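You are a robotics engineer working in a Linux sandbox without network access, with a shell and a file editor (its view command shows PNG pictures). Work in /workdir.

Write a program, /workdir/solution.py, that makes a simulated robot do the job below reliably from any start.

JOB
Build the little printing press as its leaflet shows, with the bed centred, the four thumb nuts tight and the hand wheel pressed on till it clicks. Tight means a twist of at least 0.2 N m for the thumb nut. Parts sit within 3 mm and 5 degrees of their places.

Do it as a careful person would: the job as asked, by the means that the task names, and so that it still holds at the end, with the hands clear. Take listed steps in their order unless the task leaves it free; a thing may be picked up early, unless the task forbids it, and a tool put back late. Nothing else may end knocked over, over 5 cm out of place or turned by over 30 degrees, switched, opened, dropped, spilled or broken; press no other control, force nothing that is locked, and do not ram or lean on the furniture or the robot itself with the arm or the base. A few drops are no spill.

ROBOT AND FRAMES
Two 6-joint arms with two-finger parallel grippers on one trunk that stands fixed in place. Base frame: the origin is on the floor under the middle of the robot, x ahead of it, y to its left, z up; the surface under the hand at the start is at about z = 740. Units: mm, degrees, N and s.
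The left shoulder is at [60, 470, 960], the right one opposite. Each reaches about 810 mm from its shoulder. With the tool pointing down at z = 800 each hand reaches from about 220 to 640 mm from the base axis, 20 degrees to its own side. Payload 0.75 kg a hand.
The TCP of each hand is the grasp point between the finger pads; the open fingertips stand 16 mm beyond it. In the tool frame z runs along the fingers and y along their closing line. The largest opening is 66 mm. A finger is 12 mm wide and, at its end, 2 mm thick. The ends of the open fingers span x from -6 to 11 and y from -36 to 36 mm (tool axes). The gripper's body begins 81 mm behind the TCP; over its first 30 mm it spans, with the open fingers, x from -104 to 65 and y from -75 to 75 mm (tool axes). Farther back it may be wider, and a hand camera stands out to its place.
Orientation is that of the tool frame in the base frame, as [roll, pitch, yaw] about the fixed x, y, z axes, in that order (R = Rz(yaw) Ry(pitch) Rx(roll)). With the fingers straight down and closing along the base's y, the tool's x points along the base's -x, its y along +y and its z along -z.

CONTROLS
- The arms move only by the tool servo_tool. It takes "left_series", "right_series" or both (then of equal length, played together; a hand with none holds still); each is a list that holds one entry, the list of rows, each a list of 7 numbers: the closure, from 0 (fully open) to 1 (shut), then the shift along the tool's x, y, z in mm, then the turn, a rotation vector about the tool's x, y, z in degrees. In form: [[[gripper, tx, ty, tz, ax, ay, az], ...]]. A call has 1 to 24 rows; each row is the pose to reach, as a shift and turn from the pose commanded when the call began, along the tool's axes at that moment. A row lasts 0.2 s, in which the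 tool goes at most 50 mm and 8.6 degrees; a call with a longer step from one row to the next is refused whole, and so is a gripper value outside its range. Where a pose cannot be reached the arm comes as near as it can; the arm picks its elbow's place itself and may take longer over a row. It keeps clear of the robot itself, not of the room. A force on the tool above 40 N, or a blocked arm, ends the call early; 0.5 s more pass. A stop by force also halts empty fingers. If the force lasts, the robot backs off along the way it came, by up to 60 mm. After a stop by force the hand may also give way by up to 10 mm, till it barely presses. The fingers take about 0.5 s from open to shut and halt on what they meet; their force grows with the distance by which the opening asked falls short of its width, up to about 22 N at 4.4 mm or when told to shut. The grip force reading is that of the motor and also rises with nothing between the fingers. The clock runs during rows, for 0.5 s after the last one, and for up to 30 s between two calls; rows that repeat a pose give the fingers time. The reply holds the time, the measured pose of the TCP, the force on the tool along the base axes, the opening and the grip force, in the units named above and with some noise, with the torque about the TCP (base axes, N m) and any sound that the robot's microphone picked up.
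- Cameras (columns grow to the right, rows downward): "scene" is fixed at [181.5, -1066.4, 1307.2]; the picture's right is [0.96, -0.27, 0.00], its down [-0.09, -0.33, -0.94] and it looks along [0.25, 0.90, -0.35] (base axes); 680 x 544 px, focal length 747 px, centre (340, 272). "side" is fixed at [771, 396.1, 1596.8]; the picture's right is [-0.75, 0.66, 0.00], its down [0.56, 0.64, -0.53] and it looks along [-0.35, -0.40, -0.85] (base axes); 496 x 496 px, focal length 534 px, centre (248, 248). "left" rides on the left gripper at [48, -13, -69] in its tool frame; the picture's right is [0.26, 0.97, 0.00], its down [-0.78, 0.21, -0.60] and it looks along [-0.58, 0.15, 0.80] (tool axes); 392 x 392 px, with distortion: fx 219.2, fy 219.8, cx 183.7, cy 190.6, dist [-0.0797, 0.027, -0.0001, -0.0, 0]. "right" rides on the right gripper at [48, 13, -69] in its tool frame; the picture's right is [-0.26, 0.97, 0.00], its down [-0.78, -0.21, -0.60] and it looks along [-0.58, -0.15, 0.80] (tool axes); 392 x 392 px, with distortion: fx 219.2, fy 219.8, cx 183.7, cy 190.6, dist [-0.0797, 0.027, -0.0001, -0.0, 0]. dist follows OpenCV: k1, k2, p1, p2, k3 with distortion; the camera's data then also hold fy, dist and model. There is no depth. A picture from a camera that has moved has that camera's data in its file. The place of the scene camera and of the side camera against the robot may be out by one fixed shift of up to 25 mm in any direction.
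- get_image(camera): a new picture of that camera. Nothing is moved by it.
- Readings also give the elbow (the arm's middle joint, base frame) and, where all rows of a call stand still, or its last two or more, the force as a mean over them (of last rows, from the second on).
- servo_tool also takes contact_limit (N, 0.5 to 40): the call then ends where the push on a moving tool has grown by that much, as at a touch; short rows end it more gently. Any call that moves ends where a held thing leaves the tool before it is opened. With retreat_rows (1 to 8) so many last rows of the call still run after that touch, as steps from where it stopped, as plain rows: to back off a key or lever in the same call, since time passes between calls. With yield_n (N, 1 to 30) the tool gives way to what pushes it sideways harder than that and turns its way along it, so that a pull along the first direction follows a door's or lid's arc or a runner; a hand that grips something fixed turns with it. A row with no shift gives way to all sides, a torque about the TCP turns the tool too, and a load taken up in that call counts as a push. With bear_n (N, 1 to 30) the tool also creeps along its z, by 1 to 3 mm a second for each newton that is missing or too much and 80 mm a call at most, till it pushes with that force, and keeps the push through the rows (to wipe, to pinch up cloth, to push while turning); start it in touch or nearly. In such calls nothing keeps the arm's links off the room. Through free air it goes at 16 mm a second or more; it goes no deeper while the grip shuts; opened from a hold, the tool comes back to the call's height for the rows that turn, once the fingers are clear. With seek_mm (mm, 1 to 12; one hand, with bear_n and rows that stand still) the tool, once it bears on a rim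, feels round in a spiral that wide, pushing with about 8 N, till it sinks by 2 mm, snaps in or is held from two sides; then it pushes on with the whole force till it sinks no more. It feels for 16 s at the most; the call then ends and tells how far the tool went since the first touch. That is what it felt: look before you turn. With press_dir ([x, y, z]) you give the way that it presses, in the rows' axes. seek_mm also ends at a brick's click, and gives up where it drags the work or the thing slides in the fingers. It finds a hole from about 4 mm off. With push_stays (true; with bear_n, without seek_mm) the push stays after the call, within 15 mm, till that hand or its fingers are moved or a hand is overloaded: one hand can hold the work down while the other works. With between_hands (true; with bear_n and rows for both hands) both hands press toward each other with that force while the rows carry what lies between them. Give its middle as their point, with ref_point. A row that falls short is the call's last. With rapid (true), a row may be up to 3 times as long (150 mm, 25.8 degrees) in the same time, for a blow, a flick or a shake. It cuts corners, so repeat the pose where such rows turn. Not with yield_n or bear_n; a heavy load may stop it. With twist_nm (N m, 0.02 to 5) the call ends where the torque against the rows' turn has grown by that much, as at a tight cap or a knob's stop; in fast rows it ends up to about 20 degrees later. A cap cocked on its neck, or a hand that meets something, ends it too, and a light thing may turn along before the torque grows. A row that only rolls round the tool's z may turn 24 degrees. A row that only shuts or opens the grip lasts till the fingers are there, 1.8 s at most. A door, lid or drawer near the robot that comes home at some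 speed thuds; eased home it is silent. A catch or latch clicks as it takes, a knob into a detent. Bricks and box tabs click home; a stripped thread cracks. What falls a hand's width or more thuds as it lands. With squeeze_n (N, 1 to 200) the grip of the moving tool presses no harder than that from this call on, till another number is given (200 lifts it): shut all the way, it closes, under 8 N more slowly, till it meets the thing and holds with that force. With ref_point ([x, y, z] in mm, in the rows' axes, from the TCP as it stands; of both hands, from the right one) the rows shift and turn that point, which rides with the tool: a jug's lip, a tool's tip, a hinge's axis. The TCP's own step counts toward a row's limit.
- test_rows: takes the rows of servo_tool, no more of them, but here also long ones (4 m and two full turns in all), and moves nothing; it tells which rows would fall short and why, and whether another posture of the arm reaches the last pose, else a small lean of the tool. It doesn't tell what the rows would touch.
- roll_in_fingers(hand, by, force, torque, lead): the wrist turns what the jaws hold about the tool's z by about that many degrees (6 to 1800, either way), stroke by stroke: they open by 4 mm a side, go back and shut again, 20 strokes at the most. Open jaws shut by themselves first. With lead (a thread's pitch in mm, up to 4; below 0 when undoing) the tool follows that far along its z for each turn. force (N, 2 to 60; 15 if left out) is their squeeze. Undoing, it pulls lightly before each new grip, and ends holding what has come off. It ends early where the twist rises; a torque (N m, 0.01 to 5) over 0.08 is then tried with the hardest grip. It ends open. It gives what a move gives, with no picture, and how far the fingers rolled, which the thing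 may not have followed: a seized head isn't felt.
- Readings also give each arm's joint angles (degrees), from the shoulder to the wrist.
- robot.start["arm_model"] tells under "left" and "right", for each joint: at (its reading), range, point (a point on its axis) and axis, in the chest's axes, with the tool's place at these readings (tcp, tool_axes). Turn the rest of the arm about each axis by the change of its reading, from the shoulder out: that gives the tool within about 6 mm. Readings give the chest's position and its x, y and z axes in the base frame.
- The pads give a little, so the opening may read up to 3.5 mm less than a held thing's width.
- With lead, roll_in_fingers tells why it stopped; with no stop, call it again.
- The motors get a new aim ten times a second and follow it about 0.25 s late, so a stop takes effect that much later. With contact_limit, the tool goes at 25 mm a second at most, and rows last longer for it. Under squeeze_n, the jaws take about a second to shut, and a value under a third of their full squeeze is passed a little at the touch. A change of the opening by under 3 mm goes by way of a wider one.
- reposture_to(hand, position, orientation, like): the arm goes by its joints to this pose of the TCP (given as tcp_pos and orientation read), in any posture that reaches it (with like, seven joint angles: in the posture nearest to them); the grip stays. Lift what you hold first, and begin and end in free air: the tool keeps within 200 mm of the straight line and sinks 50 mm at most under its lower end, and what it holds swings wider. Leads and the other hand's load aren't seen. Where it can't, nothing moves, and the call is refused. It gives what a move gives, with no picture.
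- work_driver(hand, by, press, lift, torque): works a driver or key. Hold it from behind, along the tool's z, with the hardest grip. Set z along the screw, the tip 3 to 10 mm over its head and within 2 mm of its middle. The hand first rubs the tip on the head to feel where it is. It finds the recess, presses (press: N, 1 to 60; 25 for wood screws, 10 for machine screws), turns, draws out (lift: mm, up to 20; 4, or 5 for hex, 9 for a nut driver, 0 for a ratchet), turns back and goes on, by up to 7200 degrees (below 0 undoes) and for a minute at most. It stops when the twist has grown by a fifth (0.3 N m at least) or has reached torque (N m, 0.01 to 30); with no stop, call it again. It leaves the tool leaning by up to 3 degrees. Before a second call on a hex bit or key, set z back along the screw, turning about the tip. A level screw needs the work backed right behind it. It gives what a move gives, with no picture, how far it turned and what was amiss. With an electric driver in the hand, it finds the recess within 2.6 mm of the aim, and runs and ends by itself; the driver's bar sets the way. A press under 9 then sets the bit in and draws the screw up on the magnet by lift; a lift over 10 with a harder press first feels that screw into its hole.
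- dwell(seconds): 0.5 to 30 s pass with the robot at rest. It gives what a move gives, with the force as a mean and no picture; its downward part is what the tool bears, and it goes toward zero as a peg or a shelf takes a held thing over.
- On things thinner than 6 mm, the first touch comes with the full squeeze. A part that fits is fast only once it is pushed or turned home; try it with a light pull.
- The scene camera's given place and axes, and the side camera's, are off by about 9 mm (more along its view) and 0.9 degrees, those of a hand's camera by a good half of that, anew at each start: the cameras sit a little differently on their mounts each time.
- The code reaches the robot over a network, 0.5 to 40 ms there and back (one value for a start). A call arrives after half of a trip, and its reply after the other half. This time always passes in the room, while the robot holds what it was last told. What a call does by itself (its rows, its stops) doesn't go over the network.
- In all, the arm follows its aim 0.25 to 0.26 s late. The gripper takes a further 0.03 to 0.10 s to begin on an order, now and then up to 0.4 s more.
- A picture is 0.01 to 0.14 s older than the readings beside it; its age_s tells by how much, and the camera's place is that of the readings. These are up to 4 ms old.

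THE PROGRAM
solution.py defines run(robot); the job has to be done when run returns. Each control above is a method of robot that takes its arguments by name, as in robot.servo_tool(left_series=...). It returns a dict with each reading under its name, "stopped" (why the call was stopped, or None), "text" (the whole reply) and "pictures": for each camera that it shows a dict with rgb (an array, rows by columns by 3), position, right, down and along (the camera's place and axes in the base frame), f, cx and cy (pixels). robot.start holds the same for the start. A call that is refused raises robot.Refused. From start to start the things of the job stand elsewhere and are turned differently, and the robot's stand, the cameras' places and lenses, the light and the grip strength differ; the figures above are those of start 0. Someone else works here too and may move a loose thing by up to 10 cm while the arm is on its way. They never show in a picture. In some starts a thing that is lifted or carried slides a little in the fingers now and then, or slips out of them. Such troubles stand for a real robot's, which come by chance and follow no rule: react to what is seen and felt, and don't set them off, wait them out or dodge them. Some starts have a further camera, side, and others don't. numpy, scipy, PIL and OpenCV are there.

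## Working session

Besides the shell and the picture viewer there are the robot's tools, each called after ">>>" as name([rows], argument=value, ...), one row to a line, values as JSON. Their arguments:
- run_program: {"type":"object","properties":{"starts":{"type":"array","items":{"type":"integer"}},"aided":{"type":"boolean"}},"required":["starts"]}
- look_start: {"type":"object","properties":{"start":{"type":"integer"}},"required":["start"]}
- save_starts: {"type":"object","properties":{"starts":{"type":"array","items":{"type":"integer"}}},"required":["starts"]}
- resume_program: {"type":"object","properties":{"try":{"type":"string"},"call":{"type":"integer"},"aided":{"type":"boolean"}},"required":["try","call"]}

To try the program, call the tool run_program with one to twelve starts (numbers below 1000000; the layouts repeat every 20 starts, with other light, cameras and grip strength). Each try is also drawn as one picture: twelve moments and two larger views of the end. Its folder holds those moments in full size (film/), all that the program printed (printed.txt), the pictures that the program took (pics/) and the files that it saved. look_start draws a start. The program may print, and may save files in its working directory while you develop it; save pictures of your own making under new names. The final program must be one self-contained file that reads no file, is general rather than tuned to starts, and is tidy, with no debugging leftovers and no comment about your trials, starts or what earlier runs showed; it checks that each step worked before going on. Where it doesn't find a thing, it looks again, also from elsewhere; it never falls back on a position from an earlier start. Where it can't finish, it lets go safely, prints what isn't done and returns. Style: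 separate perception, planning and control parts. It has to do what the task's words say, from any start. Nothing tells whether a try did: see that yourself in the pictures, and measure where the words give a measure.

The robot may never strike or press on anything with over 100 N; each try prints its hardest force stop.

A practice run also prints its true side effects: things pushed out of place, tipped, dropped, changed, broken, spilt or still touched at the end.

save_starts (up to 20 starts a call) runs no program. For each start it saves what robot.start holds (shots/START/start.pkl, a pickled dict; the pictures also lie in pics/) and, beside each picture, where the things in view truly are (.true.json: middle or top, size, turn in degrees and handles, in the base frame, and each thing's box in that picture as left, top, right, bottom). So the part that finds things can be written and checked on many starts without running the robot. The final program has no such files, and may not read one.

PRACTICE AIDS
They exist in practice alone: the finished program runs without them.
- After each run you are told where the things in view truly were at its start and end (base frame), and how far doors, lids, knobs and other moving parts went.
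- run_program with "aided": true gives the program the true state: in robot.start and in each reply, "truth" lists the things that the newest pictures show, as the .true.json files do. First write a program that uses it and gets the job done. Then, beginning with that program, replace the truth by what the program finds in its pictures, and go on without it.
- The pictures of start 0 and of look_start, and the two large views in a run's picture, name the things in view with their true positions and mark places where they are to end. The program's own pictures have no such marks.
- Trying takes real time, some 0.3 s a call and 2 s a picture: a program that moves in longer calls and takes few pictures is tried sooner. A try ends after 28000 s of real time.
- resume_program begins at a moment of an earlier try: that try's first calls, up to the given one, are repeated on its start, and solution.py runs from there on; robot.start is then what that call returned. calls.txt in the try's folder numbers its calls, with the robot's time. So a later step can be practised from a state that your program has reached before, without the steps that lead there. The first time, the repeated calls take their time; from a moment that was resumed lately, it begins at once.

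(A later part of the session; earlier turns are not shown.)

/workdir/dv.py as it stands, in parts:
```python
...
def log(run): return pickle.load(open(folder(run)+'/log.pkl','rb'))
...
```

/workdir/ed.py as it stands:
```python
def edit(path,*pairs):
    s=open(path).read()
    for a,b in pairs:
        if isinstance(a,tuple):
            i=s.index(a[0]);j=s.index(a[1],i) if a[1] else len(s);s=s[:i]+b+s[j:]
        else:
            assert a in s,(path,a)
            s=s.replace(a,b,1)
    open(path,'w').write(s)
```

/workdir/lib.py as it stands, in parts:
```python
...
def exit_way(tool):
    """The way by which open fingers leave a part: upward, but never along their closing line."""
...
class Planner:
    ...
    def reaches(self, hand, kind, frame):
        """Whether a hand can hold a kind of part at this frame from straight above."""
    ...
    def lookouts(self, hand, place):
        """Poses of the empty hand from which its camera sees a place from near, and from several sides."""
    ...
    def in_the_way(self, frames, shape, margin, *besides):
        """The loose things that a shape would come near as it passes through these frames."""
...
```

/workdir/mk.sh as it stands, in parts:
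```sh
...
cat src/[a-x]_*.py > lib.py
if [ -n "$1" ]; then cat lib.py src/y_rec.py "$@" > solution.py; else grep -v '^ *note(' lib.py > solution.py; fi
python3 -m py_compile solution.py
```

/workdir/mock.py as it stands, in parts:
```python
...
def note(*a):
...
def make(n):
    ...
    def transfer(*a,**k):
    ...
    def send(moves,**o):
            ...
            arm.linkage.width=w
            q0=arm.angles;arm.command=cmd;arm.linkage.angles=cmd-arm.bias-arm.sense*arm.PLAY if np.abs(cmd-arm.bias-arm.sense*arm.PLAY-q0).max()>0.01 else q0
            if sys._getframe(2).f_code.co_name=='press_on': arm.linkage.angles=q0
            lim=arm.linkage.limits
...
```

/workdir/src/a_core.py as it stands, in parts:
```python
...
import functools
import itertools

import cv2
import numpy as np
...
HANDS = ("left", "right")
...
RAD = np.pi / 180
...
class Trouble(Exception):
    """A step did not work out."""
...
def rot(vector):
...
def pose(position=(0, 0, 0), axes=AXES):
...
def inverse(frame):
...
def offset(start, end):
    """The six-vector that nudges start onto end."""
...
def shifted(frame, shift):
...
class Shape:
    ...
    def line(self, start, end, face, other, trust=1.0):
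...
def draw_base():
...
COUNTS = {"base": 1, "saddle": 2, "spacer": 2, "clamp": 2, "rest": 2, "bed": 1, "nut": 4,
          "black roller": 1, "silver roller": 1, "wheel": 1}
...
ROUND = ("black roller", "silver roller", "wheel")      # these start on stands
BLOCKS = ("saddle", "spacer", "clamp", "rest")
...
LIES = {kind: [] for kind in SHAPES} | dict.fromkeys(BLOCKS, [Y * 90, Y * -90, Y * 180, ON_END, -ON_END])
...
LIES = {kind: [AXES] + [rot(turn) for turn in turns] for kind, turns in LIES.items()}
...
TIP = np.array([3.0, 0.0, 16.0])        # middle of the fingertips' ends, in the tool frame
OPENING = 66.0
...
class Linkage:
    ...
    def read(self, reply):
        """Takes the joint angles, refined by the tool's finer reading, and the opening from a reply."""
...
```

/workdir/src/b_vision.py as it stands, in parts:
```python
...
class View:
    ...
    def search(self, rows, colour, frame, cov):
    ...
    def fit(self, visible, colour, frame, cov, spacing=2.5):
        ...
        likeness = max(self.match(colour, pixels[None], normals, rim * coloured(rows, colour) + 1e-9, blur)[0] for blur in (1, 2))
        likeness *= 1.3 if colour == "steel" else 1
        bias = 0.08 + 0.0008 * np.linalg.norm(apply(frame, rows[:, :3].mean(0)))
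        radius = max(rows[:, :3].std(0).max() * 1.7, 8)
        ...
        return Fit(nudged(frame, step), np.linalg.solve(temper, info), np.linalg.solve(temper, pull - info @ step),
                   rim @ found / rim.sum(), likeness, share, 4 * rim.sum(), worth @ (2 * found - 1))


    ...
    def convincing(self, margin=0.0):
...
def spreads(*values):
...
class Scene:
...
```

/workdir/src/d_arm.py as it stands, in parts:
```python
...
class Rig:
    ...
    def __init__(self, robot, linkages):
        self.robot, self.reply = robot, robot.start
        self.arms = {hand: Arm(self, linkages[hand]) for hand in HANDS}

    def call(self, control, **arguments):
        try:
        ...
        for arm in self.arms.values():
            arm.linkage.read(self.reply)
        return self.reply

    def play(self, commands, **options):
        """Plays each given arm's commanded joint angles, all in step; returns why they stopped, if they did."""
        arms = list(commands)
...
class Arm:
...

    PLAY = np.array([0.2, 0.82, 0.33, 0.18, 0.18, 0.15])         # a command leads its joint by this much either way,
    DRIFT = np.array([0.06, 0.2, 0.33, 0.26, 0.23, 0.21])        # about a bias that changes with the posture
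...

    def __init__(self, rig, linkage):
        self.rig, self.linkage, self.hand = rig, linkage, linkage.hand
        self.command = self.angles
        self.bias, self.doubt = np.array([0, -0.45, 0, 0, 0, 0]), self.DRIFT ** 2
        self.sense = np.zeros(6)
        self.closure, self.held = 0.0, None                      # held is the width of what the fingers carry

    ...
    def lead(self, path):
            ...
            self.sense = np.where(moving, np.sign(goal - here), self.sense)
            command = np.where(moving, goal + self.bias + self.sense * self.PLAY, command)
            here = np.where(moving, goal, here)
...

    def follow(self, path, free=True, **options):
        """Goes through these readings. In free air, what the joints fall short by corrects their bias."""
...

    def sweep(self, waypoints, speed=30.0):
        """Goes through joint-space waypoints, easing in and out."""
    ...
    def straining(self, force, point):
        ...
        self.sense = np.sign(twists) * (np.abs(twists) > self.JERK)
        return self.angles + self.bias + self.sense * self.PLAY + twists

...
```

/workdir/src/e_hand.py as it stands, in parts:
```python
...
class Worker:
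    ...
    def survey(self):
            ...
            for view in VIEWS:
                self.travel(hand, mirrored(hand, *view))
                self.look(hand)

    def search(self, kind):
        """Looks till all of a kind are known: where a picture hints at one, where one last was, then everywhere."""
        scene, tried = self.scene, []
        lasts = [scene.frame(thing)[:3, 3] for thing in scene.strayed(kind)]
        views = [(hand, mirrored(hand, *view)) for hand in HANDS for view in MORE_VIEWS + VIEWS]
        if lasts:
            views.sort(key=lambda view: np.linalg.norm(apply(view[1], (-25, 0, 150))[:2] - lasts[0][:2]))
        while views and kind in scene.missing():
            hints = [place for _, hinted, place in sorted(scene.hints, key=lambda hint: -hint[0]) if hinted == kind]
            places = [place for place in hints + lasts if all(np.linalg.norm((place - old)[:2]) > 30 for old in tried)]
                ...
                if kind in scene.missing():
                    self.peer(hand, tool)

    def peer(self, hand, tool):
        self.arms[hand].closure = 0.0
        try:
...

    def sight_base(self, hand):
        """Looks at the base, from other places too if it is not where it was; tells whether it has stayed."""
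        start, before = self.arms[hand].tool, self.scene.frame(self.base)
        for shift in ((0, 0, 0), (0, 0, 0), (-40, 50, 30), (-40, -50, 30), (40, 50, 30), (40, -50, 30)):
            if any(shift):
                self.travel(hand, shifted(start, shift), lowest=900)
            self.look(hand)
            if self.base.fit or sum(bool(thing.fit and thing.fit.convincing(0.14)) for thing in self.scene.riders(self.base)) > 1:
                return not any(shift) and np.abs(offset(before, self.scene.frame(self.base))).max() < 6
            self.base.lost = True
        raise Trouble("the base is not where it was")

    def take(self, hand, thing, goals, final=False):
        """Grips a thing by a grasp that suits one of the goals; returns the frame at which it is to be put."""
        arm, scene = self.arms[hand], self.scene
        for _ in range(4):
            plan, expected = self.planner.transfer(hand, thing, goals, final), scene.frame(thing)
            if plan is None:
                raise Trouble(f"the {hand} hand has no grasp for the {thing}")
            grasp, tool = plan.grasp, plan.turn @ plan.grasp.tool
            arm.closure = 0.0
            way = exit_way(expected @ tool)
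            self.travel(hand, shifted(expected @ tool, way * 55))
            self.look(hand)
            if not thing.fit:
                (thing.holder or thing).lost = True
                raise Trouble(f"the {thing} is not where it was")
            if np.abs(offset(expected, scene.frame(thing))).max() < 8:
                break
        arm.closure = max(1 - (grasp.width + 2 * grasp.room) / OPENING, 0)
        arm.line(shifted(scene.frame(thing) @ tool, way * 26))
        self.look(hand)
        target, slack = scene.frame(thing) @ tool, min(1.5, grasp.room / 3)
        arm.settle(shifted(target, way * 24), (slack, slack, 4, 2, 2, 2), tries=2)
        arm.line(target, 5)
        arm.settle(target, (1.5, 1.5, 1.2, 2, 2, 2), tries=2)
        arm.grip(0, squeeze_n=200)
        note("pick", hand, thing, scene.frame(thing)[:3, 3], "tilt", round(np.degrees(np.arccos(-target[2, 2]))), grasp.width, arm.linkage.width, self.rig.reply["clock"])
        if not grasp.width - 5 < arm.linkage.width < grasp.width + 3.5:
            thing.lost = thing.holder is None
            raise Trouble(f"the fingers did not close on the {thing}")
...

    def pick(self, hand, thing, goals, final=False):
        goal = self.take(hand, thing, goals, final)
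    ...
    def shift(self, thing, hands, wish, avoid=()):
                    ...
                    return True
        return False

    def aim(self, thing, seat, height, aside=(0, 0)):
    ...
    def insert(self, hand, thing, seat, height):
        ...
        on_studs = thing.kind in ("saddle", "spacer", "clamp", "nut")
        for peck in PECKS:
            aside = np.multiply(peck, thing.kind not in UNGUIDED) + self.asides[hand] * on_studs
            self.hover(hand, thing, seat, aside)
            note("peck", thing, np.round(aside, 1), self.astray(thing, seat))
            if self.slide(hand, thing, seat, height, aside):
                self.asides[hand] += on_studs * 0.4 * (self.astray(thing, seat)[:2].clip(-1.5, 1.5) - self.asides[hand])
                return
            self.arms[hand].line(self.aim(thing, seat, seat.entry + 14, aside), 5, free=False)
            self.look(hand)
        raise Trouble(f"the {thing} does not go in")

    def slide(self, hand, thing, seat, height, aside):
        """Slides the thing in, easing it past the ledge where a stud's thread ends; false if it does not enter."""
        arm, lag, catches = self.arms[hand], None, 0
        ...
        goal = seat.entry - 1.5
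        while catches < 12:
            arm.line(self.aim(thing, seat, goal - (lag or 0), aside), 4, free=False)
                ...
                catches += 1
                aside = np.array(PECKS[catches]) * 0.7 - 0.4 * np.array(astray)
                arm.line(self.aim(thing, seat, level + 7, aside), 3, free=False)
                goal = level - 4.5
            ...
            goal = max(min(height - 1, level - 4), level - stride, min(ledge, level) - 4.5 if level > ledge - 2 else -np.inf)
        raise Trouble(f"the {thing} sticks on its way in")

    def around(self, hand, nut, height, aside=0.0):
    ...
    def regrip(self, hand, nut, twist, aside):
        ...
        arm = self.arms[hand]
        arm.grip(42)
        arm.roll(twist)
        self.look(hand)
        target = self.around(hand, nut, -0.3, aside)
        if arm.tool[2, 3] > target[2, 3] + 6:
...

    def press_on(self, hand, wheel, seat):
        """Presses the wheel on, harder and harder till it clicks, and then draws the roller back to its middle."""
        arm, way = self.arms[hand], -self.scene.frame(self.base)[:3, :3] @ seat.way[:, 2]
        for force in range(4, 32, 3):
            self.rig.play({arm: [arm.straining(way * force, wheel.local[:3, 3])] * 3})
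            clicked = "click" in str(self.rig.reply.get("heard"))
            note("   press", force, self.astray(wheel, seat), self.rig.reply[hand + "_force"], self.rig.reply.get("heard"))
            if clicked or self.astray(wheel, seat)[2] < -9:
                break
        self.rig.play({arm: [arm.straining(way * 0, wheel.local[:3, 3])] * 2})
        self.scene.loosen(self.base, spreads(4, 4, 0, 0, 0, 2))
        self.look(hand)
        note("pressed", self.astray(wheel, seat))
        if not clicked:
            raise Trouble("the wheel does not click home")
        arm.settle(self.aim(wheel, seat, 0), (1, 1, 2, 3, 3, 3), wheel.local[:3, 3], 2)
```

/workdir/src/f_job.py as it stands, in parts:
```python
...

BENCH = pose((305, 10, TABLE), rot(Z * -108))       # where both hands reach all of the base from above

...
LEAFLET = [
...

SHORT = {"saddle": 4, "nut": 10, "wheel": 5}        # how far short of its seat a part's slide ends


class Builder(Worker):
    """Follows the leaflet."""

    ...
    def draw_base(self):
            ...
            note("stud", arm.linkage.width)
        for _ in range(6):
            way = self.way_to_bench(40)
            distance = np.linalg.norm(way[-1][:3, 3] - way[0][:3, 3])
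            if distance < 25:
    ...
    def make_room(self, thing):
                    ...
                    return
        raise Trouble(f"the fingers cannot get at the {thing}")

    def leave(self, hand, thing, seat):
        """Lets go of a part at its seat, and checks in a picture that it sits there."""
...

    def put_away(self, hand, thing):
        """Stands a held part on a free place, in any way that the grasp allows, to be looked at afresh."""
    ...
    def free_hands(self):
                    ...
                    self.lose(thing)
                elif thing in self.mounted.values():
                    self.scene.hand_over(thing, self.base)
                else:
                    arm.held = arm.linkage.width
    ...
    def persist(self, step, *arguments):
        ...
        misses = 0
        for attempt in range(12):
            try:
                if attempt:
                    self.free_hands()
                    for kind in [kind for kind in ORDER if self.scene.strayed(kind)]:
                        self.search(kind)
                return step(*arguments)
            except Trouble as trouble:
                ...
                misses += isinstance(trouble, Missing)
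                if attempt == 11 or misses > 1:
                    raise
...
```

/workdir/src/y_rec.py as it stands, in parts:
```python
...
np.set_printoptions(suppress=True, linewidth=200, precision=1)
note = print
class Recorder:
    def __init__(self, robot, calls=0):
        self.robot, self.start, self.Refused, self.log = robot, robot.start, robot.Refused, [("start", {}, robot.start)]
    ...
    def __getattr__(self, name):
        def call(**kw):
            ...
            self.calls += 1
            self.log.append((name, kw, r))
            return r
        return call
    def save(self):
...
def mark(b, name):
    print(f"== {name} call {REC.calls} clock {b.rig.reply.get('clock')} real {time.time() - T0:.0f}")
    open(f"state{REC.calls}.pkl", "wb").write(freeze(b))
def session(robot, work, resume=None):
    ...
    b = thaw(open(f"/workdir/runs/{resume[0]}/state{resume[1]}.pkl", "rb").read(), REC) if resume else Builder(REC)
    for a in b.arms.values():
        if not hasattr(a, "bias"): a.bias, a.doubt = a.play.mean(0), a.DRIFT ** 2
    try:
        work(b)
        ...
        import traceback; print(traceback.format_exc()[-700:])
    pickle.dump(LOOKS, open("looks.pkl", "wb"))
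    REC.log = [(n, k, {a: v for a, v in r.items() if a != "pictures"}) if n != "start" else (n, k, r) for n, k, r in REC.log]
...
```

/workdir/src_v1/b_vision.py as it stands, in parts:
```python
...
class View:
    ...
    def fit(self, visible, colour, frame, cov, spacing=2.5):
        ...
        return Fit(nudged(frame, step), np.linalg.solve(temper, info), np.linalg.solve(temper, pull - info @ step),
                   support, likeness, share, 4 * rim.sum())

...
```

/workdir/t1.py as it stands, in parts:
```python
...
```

```bash
cd /workdir && cat > e_.py <<'E'
from ed import edit
edit('src/b_vision.py',
('''        likeness *= 1.3 if colour == "steel" else 1
''','''        support = rim @ found / rim.sum()
        if colour == "steel":       # it mirrors what is about it, so a clear outline has to do
            likeness = max(1.3 * likeness, support - 0.5)
'''),
('''                   rim @ found / rim.sum(), likeness, share''','''                   support, likeness, share'''))

edit('src/d_arm.py',
('''        self.arms = {hand: Arm(self, linkages[hand]) for hand in HANDS}
''','''        self.arms = {hand: Arm(self, linkages[hand]) for hand in HANDS}
        self.snapped = False        # by ear: a snap fit has taken, and has not popped off since
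'''),
('''            arm.linkage.read(self.reply)
        return self.reply
''','''            arm.linkage.read(self.reply)
        for sound in re.findall("snap|click|pop", str(self.reply.get("heard"))):
            self.snapped = sound != "pop"
        return self.reply
'''),
(('''    PLAY = np.array([0.2, 0.82''','''    JERK ='''),
'''    SAG = np.array([0, -0.45, 0, 0, 0, 0])                       # a command lies this far off its joint's reading,
    PLAY = np.array([0.2, 0.82, 0.33, 0.18, 0.18, 0.15])         # leads it by this much either way,
    DRIFT = np.array([0.06, 0.2, 0.33, 0.26, 0.23, 0.21])        # and by some more or less as the posture changes
'''),
('''        self.command = self.angles
        self.bias, self.doubt = np.array([0, -0.45, 0, 0, 0, 0]), self.DRIFT ** 2
''','''        self.command, self.doubt = self.angles, self.DRIFT ** 2  # the robot does not tell what it was commanded
'''),
('goal + self.bias + self.sense','goal + self.SAG + self.sense'),
(('''    def follow(self''','''    def sweep('''),
'''    def anchor(self):
        """Corrects the record of the command while nothing pushes, as the joints cannot be far from it then."""
        leeway = self.PLAY + 2.5 * self.DRIFT
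        self.command = self.command.clip(self.angles + self.SAG - leeway, self.angles + self.SAG + leeway)

    def follow(self, path, free=True, **options):
        """Goes through these readings. In free air, what the joints fall short by corrects the record of the command."""
        if free:
            self.anchor()
        before, commands = self.angles, self.lead(path)
        moved = (np.array(commands) != self.command).any(0)
        stopped = self.rig.play({self: commands}, **options)
        self.doubt = self.doubt + self.DRIFT ** 2 * min(np.linalg.norm(self.angles - before) / 60 + 0.06, 1)
        if free and not stopped:
            stuck = np.abs(self.angles - before) < 0.05
            short = self.command - self.angles - self.SAG - self.sense * self.PLAY + stuck * self.sense * self.JERK
            gain = moved * self.doubt / (self.doubt + 0.15 ** 2)
            self.command = self.command - gain * short.clip(-0.8, 0.8)
            self.doubt = self.doubt * (1 - gain)
        return stopped

'''),
('self.angles + self.bias + self.sense','self.angles + self.SAG + self.sense'))
edit('src/a_core.py',('import itertools\n','import itertools\nimport re\n'))

edit('src/e_hand.py',
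('''                self.travel(hand, mirrored(hand, *view))
                self.look(hand)
''','''                self.travel(hand, mirrored(hand, *view))
                self.look(hand)
        for kind in self.scene.missing():
            self.search(kind)
'''),
('''                    self.peer(hand, tool)
''','''                    self.peer(hand, tool)
        if len(scene.find(kind)) < COUNTS[kind] and len(LIES[kind]) > 1:
            scene.add(kind).lost = True         # from now on it is looked for in any way of lying
'''),
(('''    def sight_base(''','''    def pick('''),
'''    def sight_base(self, hand):
        """Looks at the base, from other places too if it is hidden or has moved; tells whether it has stayed."""
        start, before = self.arms[hand].tool, self.scene.frame(self.base)
        shifts = [(0, 0, 0), (-30, 90, 20), (-30, -90, 20), (40, 70, 40), (40, -70, 40)]
        for tried, shift in enumerate(shifts + shifts):
            if tried:
                self.travel(hand, shifted(start, shift), lowest=900)
            self.base.lost |= tried == 4
            self.look(hand)
            signs = [thing.fit for thing in self.scene.riders(self.base) if thing.fit and thing.fit.convincing(0.14)]
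            if self.base.fit or len(signs) > 1 or any(fit.support > 0.85 and fit.length > 80 for fit in signs):
                return not tried and np.abs(offset(before, self.scene.frame(self.base))).max() < 6
        self.base.lost = True
        raise Trouble("the base is not where it was")

    def miss(self, thing):
        """Notes that a thing does not show where it should; it may have been moved or knocked over."""
        self.scene.hand_over(thing, None)
        thing.lost = True

    def take(self, hand, thing, goals, final=False):
        """Grips a thing by a grasp that suits one of the goals; returns the frame at which it is to be put."""
        arm, scene = self.arms[hand], self.scene
        for _ in range(4):
            plan, expected = self.planner.transfer(hand, thing, goals, final), scene.frame(thing)
            if plan is None:
                raise Trouble(f"the {hand} hand has no grasp for the {thing}")
            grasp, tool = plan.grasp, plan.turn @ plan.grasp.tool
            arm.closure = 0.0
            way = exit_way(expected @ tool)
            self.travel(hand, shifted(expected @ tool, way * 55))
            self.look(hand)
            if not thing.fit:
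                self.miss(thing)
                raise Trouble(f"the {thing} is not where it was")
            if np.abs(offset(expected, scene.frame(thing))).max() < 8:
                break
        arm.closure = max(1 - (grasp.width + 2 * grasp.room) / OPENING, 0)
        arm.line(shifted(scene.frame(thing) @ tool, way * 28))
        self.look(hand)
        if thing.lost:
            raise Trouble(f"the {thing} is no longer where it was")
        target, slack = scene.frame(thing) @ tool, min(1.5, grasp.room / 3)
        if arm.settle(shifted(target, way * 26), (slack, slack, 4, 2, 2, 2), TIP) > 2:
            raise Trouble(f"the fingers do not line up with the {thing}")
        if arm.line(target, 5) or arm.settle(target, (1.5, 1.5, 1.2, 2, 2, 2), TIP, 2) > 3.5:
            raise Trouble(f"the fingers do not get down about the {thing}")
        arm.grip(0, squeeze_n=200)
        note("pick", hand, thing, scene.frame(thing)[:3, 3], "tilt", round(np.degrees(np.arccos(-target[2, 2]))), grasp.width, arm.linkage.width, self.rig.reply["clock"])
        if not grasp.width - 5 < arm.linkage.width < grasp.width + 3.5:
            self.miss(thing)
            raise Trouble(f"the fingers did not close on the {thing}")
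        local = inverse(arm.tool) @ scene.frame(thing) @ plan.turn
        local[:3, :3] = rot(np.cross(local[:3, :3] @ grasp.tool[:3, 1], Y) / RAD) @ local[:3, :3]
        local[1, 3] = inverse(grasp.tool)[1, 3]
        scene.put(thing, hand, local, outer_spreads(local, 2, 0.3, 1.5, 0.5, 2, 0.5))
        thing.grasp, arm.held = grasp, arm.linkage.width
        return plan.goal

'''),
('''        for peck in PECKS:
            aside = np.multiply(peck, thing.kind not in UNGUIDED) + self.asides[hand] * on_studs
            self.hover(hand, thing, seat, aside)
            note("peck", thing, np.round(aside, 1), self.astray(thing, seat))
            if self.slide(hand, thing, seat, height, aside):
''','''        for peck in PECKS:
            middle = self.asides[hand] * on_studs
            aside = middle + np.multiply(peck, thing.kind not in UNGUIDED)
            self.hover(hand, thing, seat, aside)
            note("peck", thing, np.round(aside, 1), self.astray(thing, seat))
            if self.slide(hand, thing, seat, height, aside, middle) or self.rig.snapped:
'''),
('''            self.arms[hand].line(self.aim(thing, seat, seat.entry + 14, aside), 5, free=False)
            self.look(hand)
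''','''            self.arms[hand].line(self.aim(thing, seat, seat.entry + 14, aside), 5, free=False)
            if not self.sight_base(hand):
                self.approach(hand, thing, seat)
'''),
('''    def slide(self, hand, thing, seat, height, aside):
        """Slides the thing in, easing it past the ledge where a stud's thread ends; false if it does not enter."""''',
'''    def slide(self, hand, thing, seat, height, aside, middle):
        """Slides the thing in, easing it past the ledge where a stud's thread ends; false if it does not go in."""'''),
('while catches < 12:','while catches < 7:'),
('''                aside = np.array(PECKS[catches]) * 0.7 - 0.4 * np.array(astray)
''','''                aside = middle + np.array(PECKS[catches]) * 0.7 - 0.4 * (astray - middle)
'''),
('''        raise Trouble(f"the {thing} sticks on its way in")
''','''        return False
'''),
('''        arm.grip(42)
        arm.roll(twist)
''','''        arm.grip(42)
        arm.anchor()
        arm.roll(twist)
'''),
(('''    def press_on(''',None),
'''    def press_on(self, hand, wheel, seat):
        """Presses the wheel on, harder and harder till it clicks, and then draws the roller back to its middle."""
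        arm, outward = self.arms[hand], self.scene.frame(self.base)[:3, :3] @ seat.way[:, 2]
        for force in (3, 5, 7, 8.5, 10, 12):
            if self.rig.snapped or self.astray(wheel, seat)[2] < -7:
                break
            self.rig.play({arm: [arm.straining(-outward * force, wheel.local[:3, 3])] * 3})
            note("   press", force, self.astray(wheel, seat), self.rig.reply[hand + "_force"], self.rig.reply.get("heard"))
        self.rig.play({arm: [arm.straining(outward * 0, wheel.local[:3, 3])]})
        self.scene.loosen(self.base, spreads(2, 2, 0, 0, 0, 1.5))
        for _ in range(4):
            self.look(hand)
            level = self.astray(wheel, seat)[2]
            note("   pressed", self.astray(wheel, seat), self.rig.snapped)
            if not self.rig.snapped or abs(level) < 1:
                return
            arm.line(shifted(arm.tool, outward * -level.clip(-3, 3)), free=False)
'''))

edit('src/f_job.py',
('''SHORT = {"saddle": 4, "nut": 10, "wheel": 5}        # how far short of its seat a part's slide ends
''','''SHORT = {"saddle": 4, "nut": 10, "wheel": 5}        # how far short of its seat a part's slide ends
# How well a seat fixes a part, along the part's own axes.
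LEEWAY = {"black roller": (0.4, 1, 0.4), "silver roller": (0.4, 1, 0.4), "bed": (1, 1.2, 0.4), "nut": (0.4, 0.4, 2),
          "wheel": (0.4, 1.5, 0.4)}
'''),
('''        for _ in range(6):
            way = self.way_to_bench(40)
''','''        passed = []
        for _ in range(6):
            passed.append(base.local)
            way = self.way_to_bench(40)
'''),
('''            self.look(hand)
            self.park(hand)
''','''            self.look(hand)
            self.park(hand)
        for thing in self.planner.in_the_way(passed + [base.local], base.shape, 15, base):
            self.miss(thing)
        self.find_strays()

    def find_strays(self):
        for kind in ORDER:
            if self.scene.strayed(kind):
                self.search(kind)
'''),
('''                    return
        raise Trouble(f"the fingers cannot get at the {thing}")
''','''                    return
        self.miss(thing)
        raise Trouble(f"the fingers cannot get at the {thing}")
'''),
(('''    def leave(''','''    def put_away('''),
'''    def sits(self, thing, seat):
        """Whether a part is at its seat; a nut or the wheel may stand short of it."""
        astray, short = self.astray(thing, seat), {"nut": 14, "wheel": 8}.get(seat.kind, 0)
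        astray[2] -= astray[2].clip(0, short)
        tilt = np.linalg.norm(np.cross(self.scene.frame(thing)[:3, 2], Z))
        return np.linalg.norm(astray[:3]) < (2.4 if seat.kind in UNGUIDED else 5) and (seat.kind in ROUND or tilt < 0.08)

    def leave(self, hand, thing, seat):
        """Lets go of a part at its seat and checks that it sits there, in doubt from a second place."""
        level = self.astray(thing, seat)[2].clip(-3, 12) if seat.kind in ("nut", "wheel") else 0
        settled = shifted(seat.local, seat.way[:, 2] * level), spreads(*LEEWAY.get(seat.kind, (0.4,) * 3), 0.3, 0.3, 0.3)
        self.release(hand, thing, self.base, *settled)
        self.scene.loosen(self.base, spreads(1, 1, 0, 0, 0, 0.7))
        for lookout in itertools.chain([None], self.planner.lookouts(hand, self.scene.frame(thing)[:3, 3])):
            if lookout is not None:
                self.scene.put(thing, self.base, *settled)
                self.travel(hand, lookout, lowest=890)
                self.sight_base(hand)
            self.look(hand, {thing: spreads(2, 2, 2, 1, 1, 2)})
            note("seated", thing, self.astray(thing, seat), thing.fit and np.array(thing.fit[3:6]) * 100, self.rig.reply["clock"])
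            if thing.fit and self.sits(thing, seat):
                if seat.kind in BLOCKS and np.abs(self.astray(thing, seat)).max() > 1.2:
                    self.scene.put(thing, self.base, *settled)
                return
            if thing.fit and lookout is not None:
                break
        self.scene.hand_over(thing, None)
        raise Trouble(f"the {thing} does not sit at its place")

    def grip_for(self, hand, thing, seat, grip):
        """Grips a part for its seat; returns the seat, turned to suit the way that the part is held."""
        goal = self.goal(seat)
        return seat._replace(local=seat.local @ inverse(goal) @ grip(hand, thing, [goal], True))

    def fit_part(self, step):
        """Fetches a step's part and puts it in its seat."""
        seat = LEAFLET[step]
        hand, thing = self.choose(seat)
        turned = self.grip_for(hand, thing, seat, self.pick)
        self.rig.snapped = False
        self.insert(hand, thing, turned, SHORT.get(seat.kind, 0))
        self.mounted[step] = thing
        try:
            if seat.kind == "wheel":
                self.press_on(hand, thing, turned)
        finally:
            self.leave(hand, thing, seat)

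    def secure(self, wheel, seat):
        """Takes the wheel anew as long as it has not clicked, or holds the roller off its middle."""
        for _ in range(3):
            if self.rig.snapped and abs(self.astray(wheel, seat)[2]) < 2:
                return
            turned = self.grip_for(seat.hand, wheel, seat, self.take)
            try:
                self.press_on(seat.hand, wheel, turned)
            finally:
                self.leave(seat.hand, wheel, seat)
        if not self.rig.snapped:
            raise Trouble("the wheel does not click home")

    def mount(self, step):
        """Does a step of the leaflet, or what a failed try has left of it."""
        seat = LEAFLET[step]
        self.require("base")
        if not self.planner.reaches(seat.hand, seat.kind, shifted(self.goal(seat), Z * seat.entry * seat.way[2, 2])):
            self.draw_base()
        if step in self.mounted and self.mounted[step].holder is None:
            del self.mounted[step]
        if step not in self.mounted:
            for thing in self.require(seat.kind):
                if seat.kind in ("nut", "wheel") and self.sits(thing, seat):
                    self.scene.hand_over(thing, self.base)
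                    self.mounted[step] = thing
        if step not in self.mounted:
            self.fit_part(step)
        if seat.kind == "nut":
            self.screw_down(seat.hand, self.mounted[step], seat)
        if seat.kind == "wheel":
            self.secure(self.mounted[step], seat)

'''),
('''                elif thing in self.mounted.values():
                    self.scene.hand_over(thing, self.base)
''',''),
('''        for attempt in range(12):
            try:
                if attempt:
                    self.free_hands()
                    for kind in [kind for kind in ORDER if self.scene.strayed(kind)]:
                        self.search(kind)
''','''        for attempt in range(ATTEMPTS):
            try:
                if attempt:
                    self.free_hands()
                    self.find_strays()
'''),
('attempt == 11','attempt == ATTEMPTS - 1'),
('''BENCH = pose(''','''ATTEMPTS = 10
BENCH = pose('''))
edit('src/y_rec.py',
('''    for a in b.arms.values():
        if not hasattr(a, "bias"): a.bias, a.doubt = a.play.mean(0), a.DRIFT ** 2
''','''    if not hasattr(b.rig, "snapped"): b.rig.snapped = False
'''),
('''            self.log.append((name, kw, r))
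''','''            self.log.append((name, kw, r))
            if r.get("clock", 0) > CAP: raise RuntimeError("time cap")
'''),
('note = print\n','note = print\nCAP = 2700\n'))
edit('mock.py',('cmd-arm.bias-arm.sense*arm.PLAY if np.abs(cmd-arm.bias-','cmd-arm.SAG-arm.sense*arm.PLAY if np.abs(cmd-arm.SAG-'),
("if sys._getframe(2).f_code.co_name=='press_on': arm.linkage.angles=q0","if sys._getframe(2).f_code.co_name=='press_on': arm.linkage.angles=q0;b.rig.snapped=True"))
E
python3 e_.py && ./mk.sh t1.py && time python3 mock.py "[0,3]"
```

```text
===== 0 []
l:saddle r:saddle l:nut r:nut/20 l:saddle/8 r:saddle r:black roller/24 l:rest r:rest l:spacer r:spacer l:clamp l:nut l:bed    NEAR left base 0.6 798.1 ['fit_part', 'leave', 'release', 'grip', 'play']
r:silver roller/37 l:clamp r:clamp l:nut l:nut r:nut r:nut/16 r:nut r:wheel clock 1188 cpu 45
===== 3 []
r:saddle r:nut/20    NEAR left base -2.8 792.0 ['<module>', 'job', 'persist', 'draw_base', 'play']
l:saddle r:saddle r:black roller/24 l:rest r:rest l:spacer r:spacer l:nut l:nut l:bed    NEAR left base 0.6 798.0 ['fit_part', 'leave', 'release', 'grip', 'play']
r:silver roller/37 l:clamp r:clamp l:nut l:nut r:nut r:nut r:wheel clock 1115 cpu 31
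real	1m16.600s
user	1m16.214s
sys	0m0.477s
```

```bash
cd /workdir && cat > e_.py <<'E'
from ed import edit
edit('src/f_job.py',('''                self.travel(hand, lookout, lowest=890)
                self.sight_base(hand)
''','''                self.peer(hand, lookout)
'''))
edit('src/y_rec.py',('note = print\n','''NOTES = []
def note(*a):
    NOTES.append(" ".join(map(str, a)))
    if a[0] in ("TROUBLE", "DROPPED"): print(NOTES[-1][:90])
'''),
('''    print(f"== {name} call''','''    note(f"== {name} call'''),
('''    pickle.dump(LOOKS''','''    open("notes.txt", "w").write("\\n".join(NOTES) + "\\n")
    print("clock", b.rig.reply.get("clock"), "real", round(time.time() - T0))
    pickle.dump(LOOKS'''))
E
python3 e_.py && ./mk.sh t1.py
```

```text
(no output)
```

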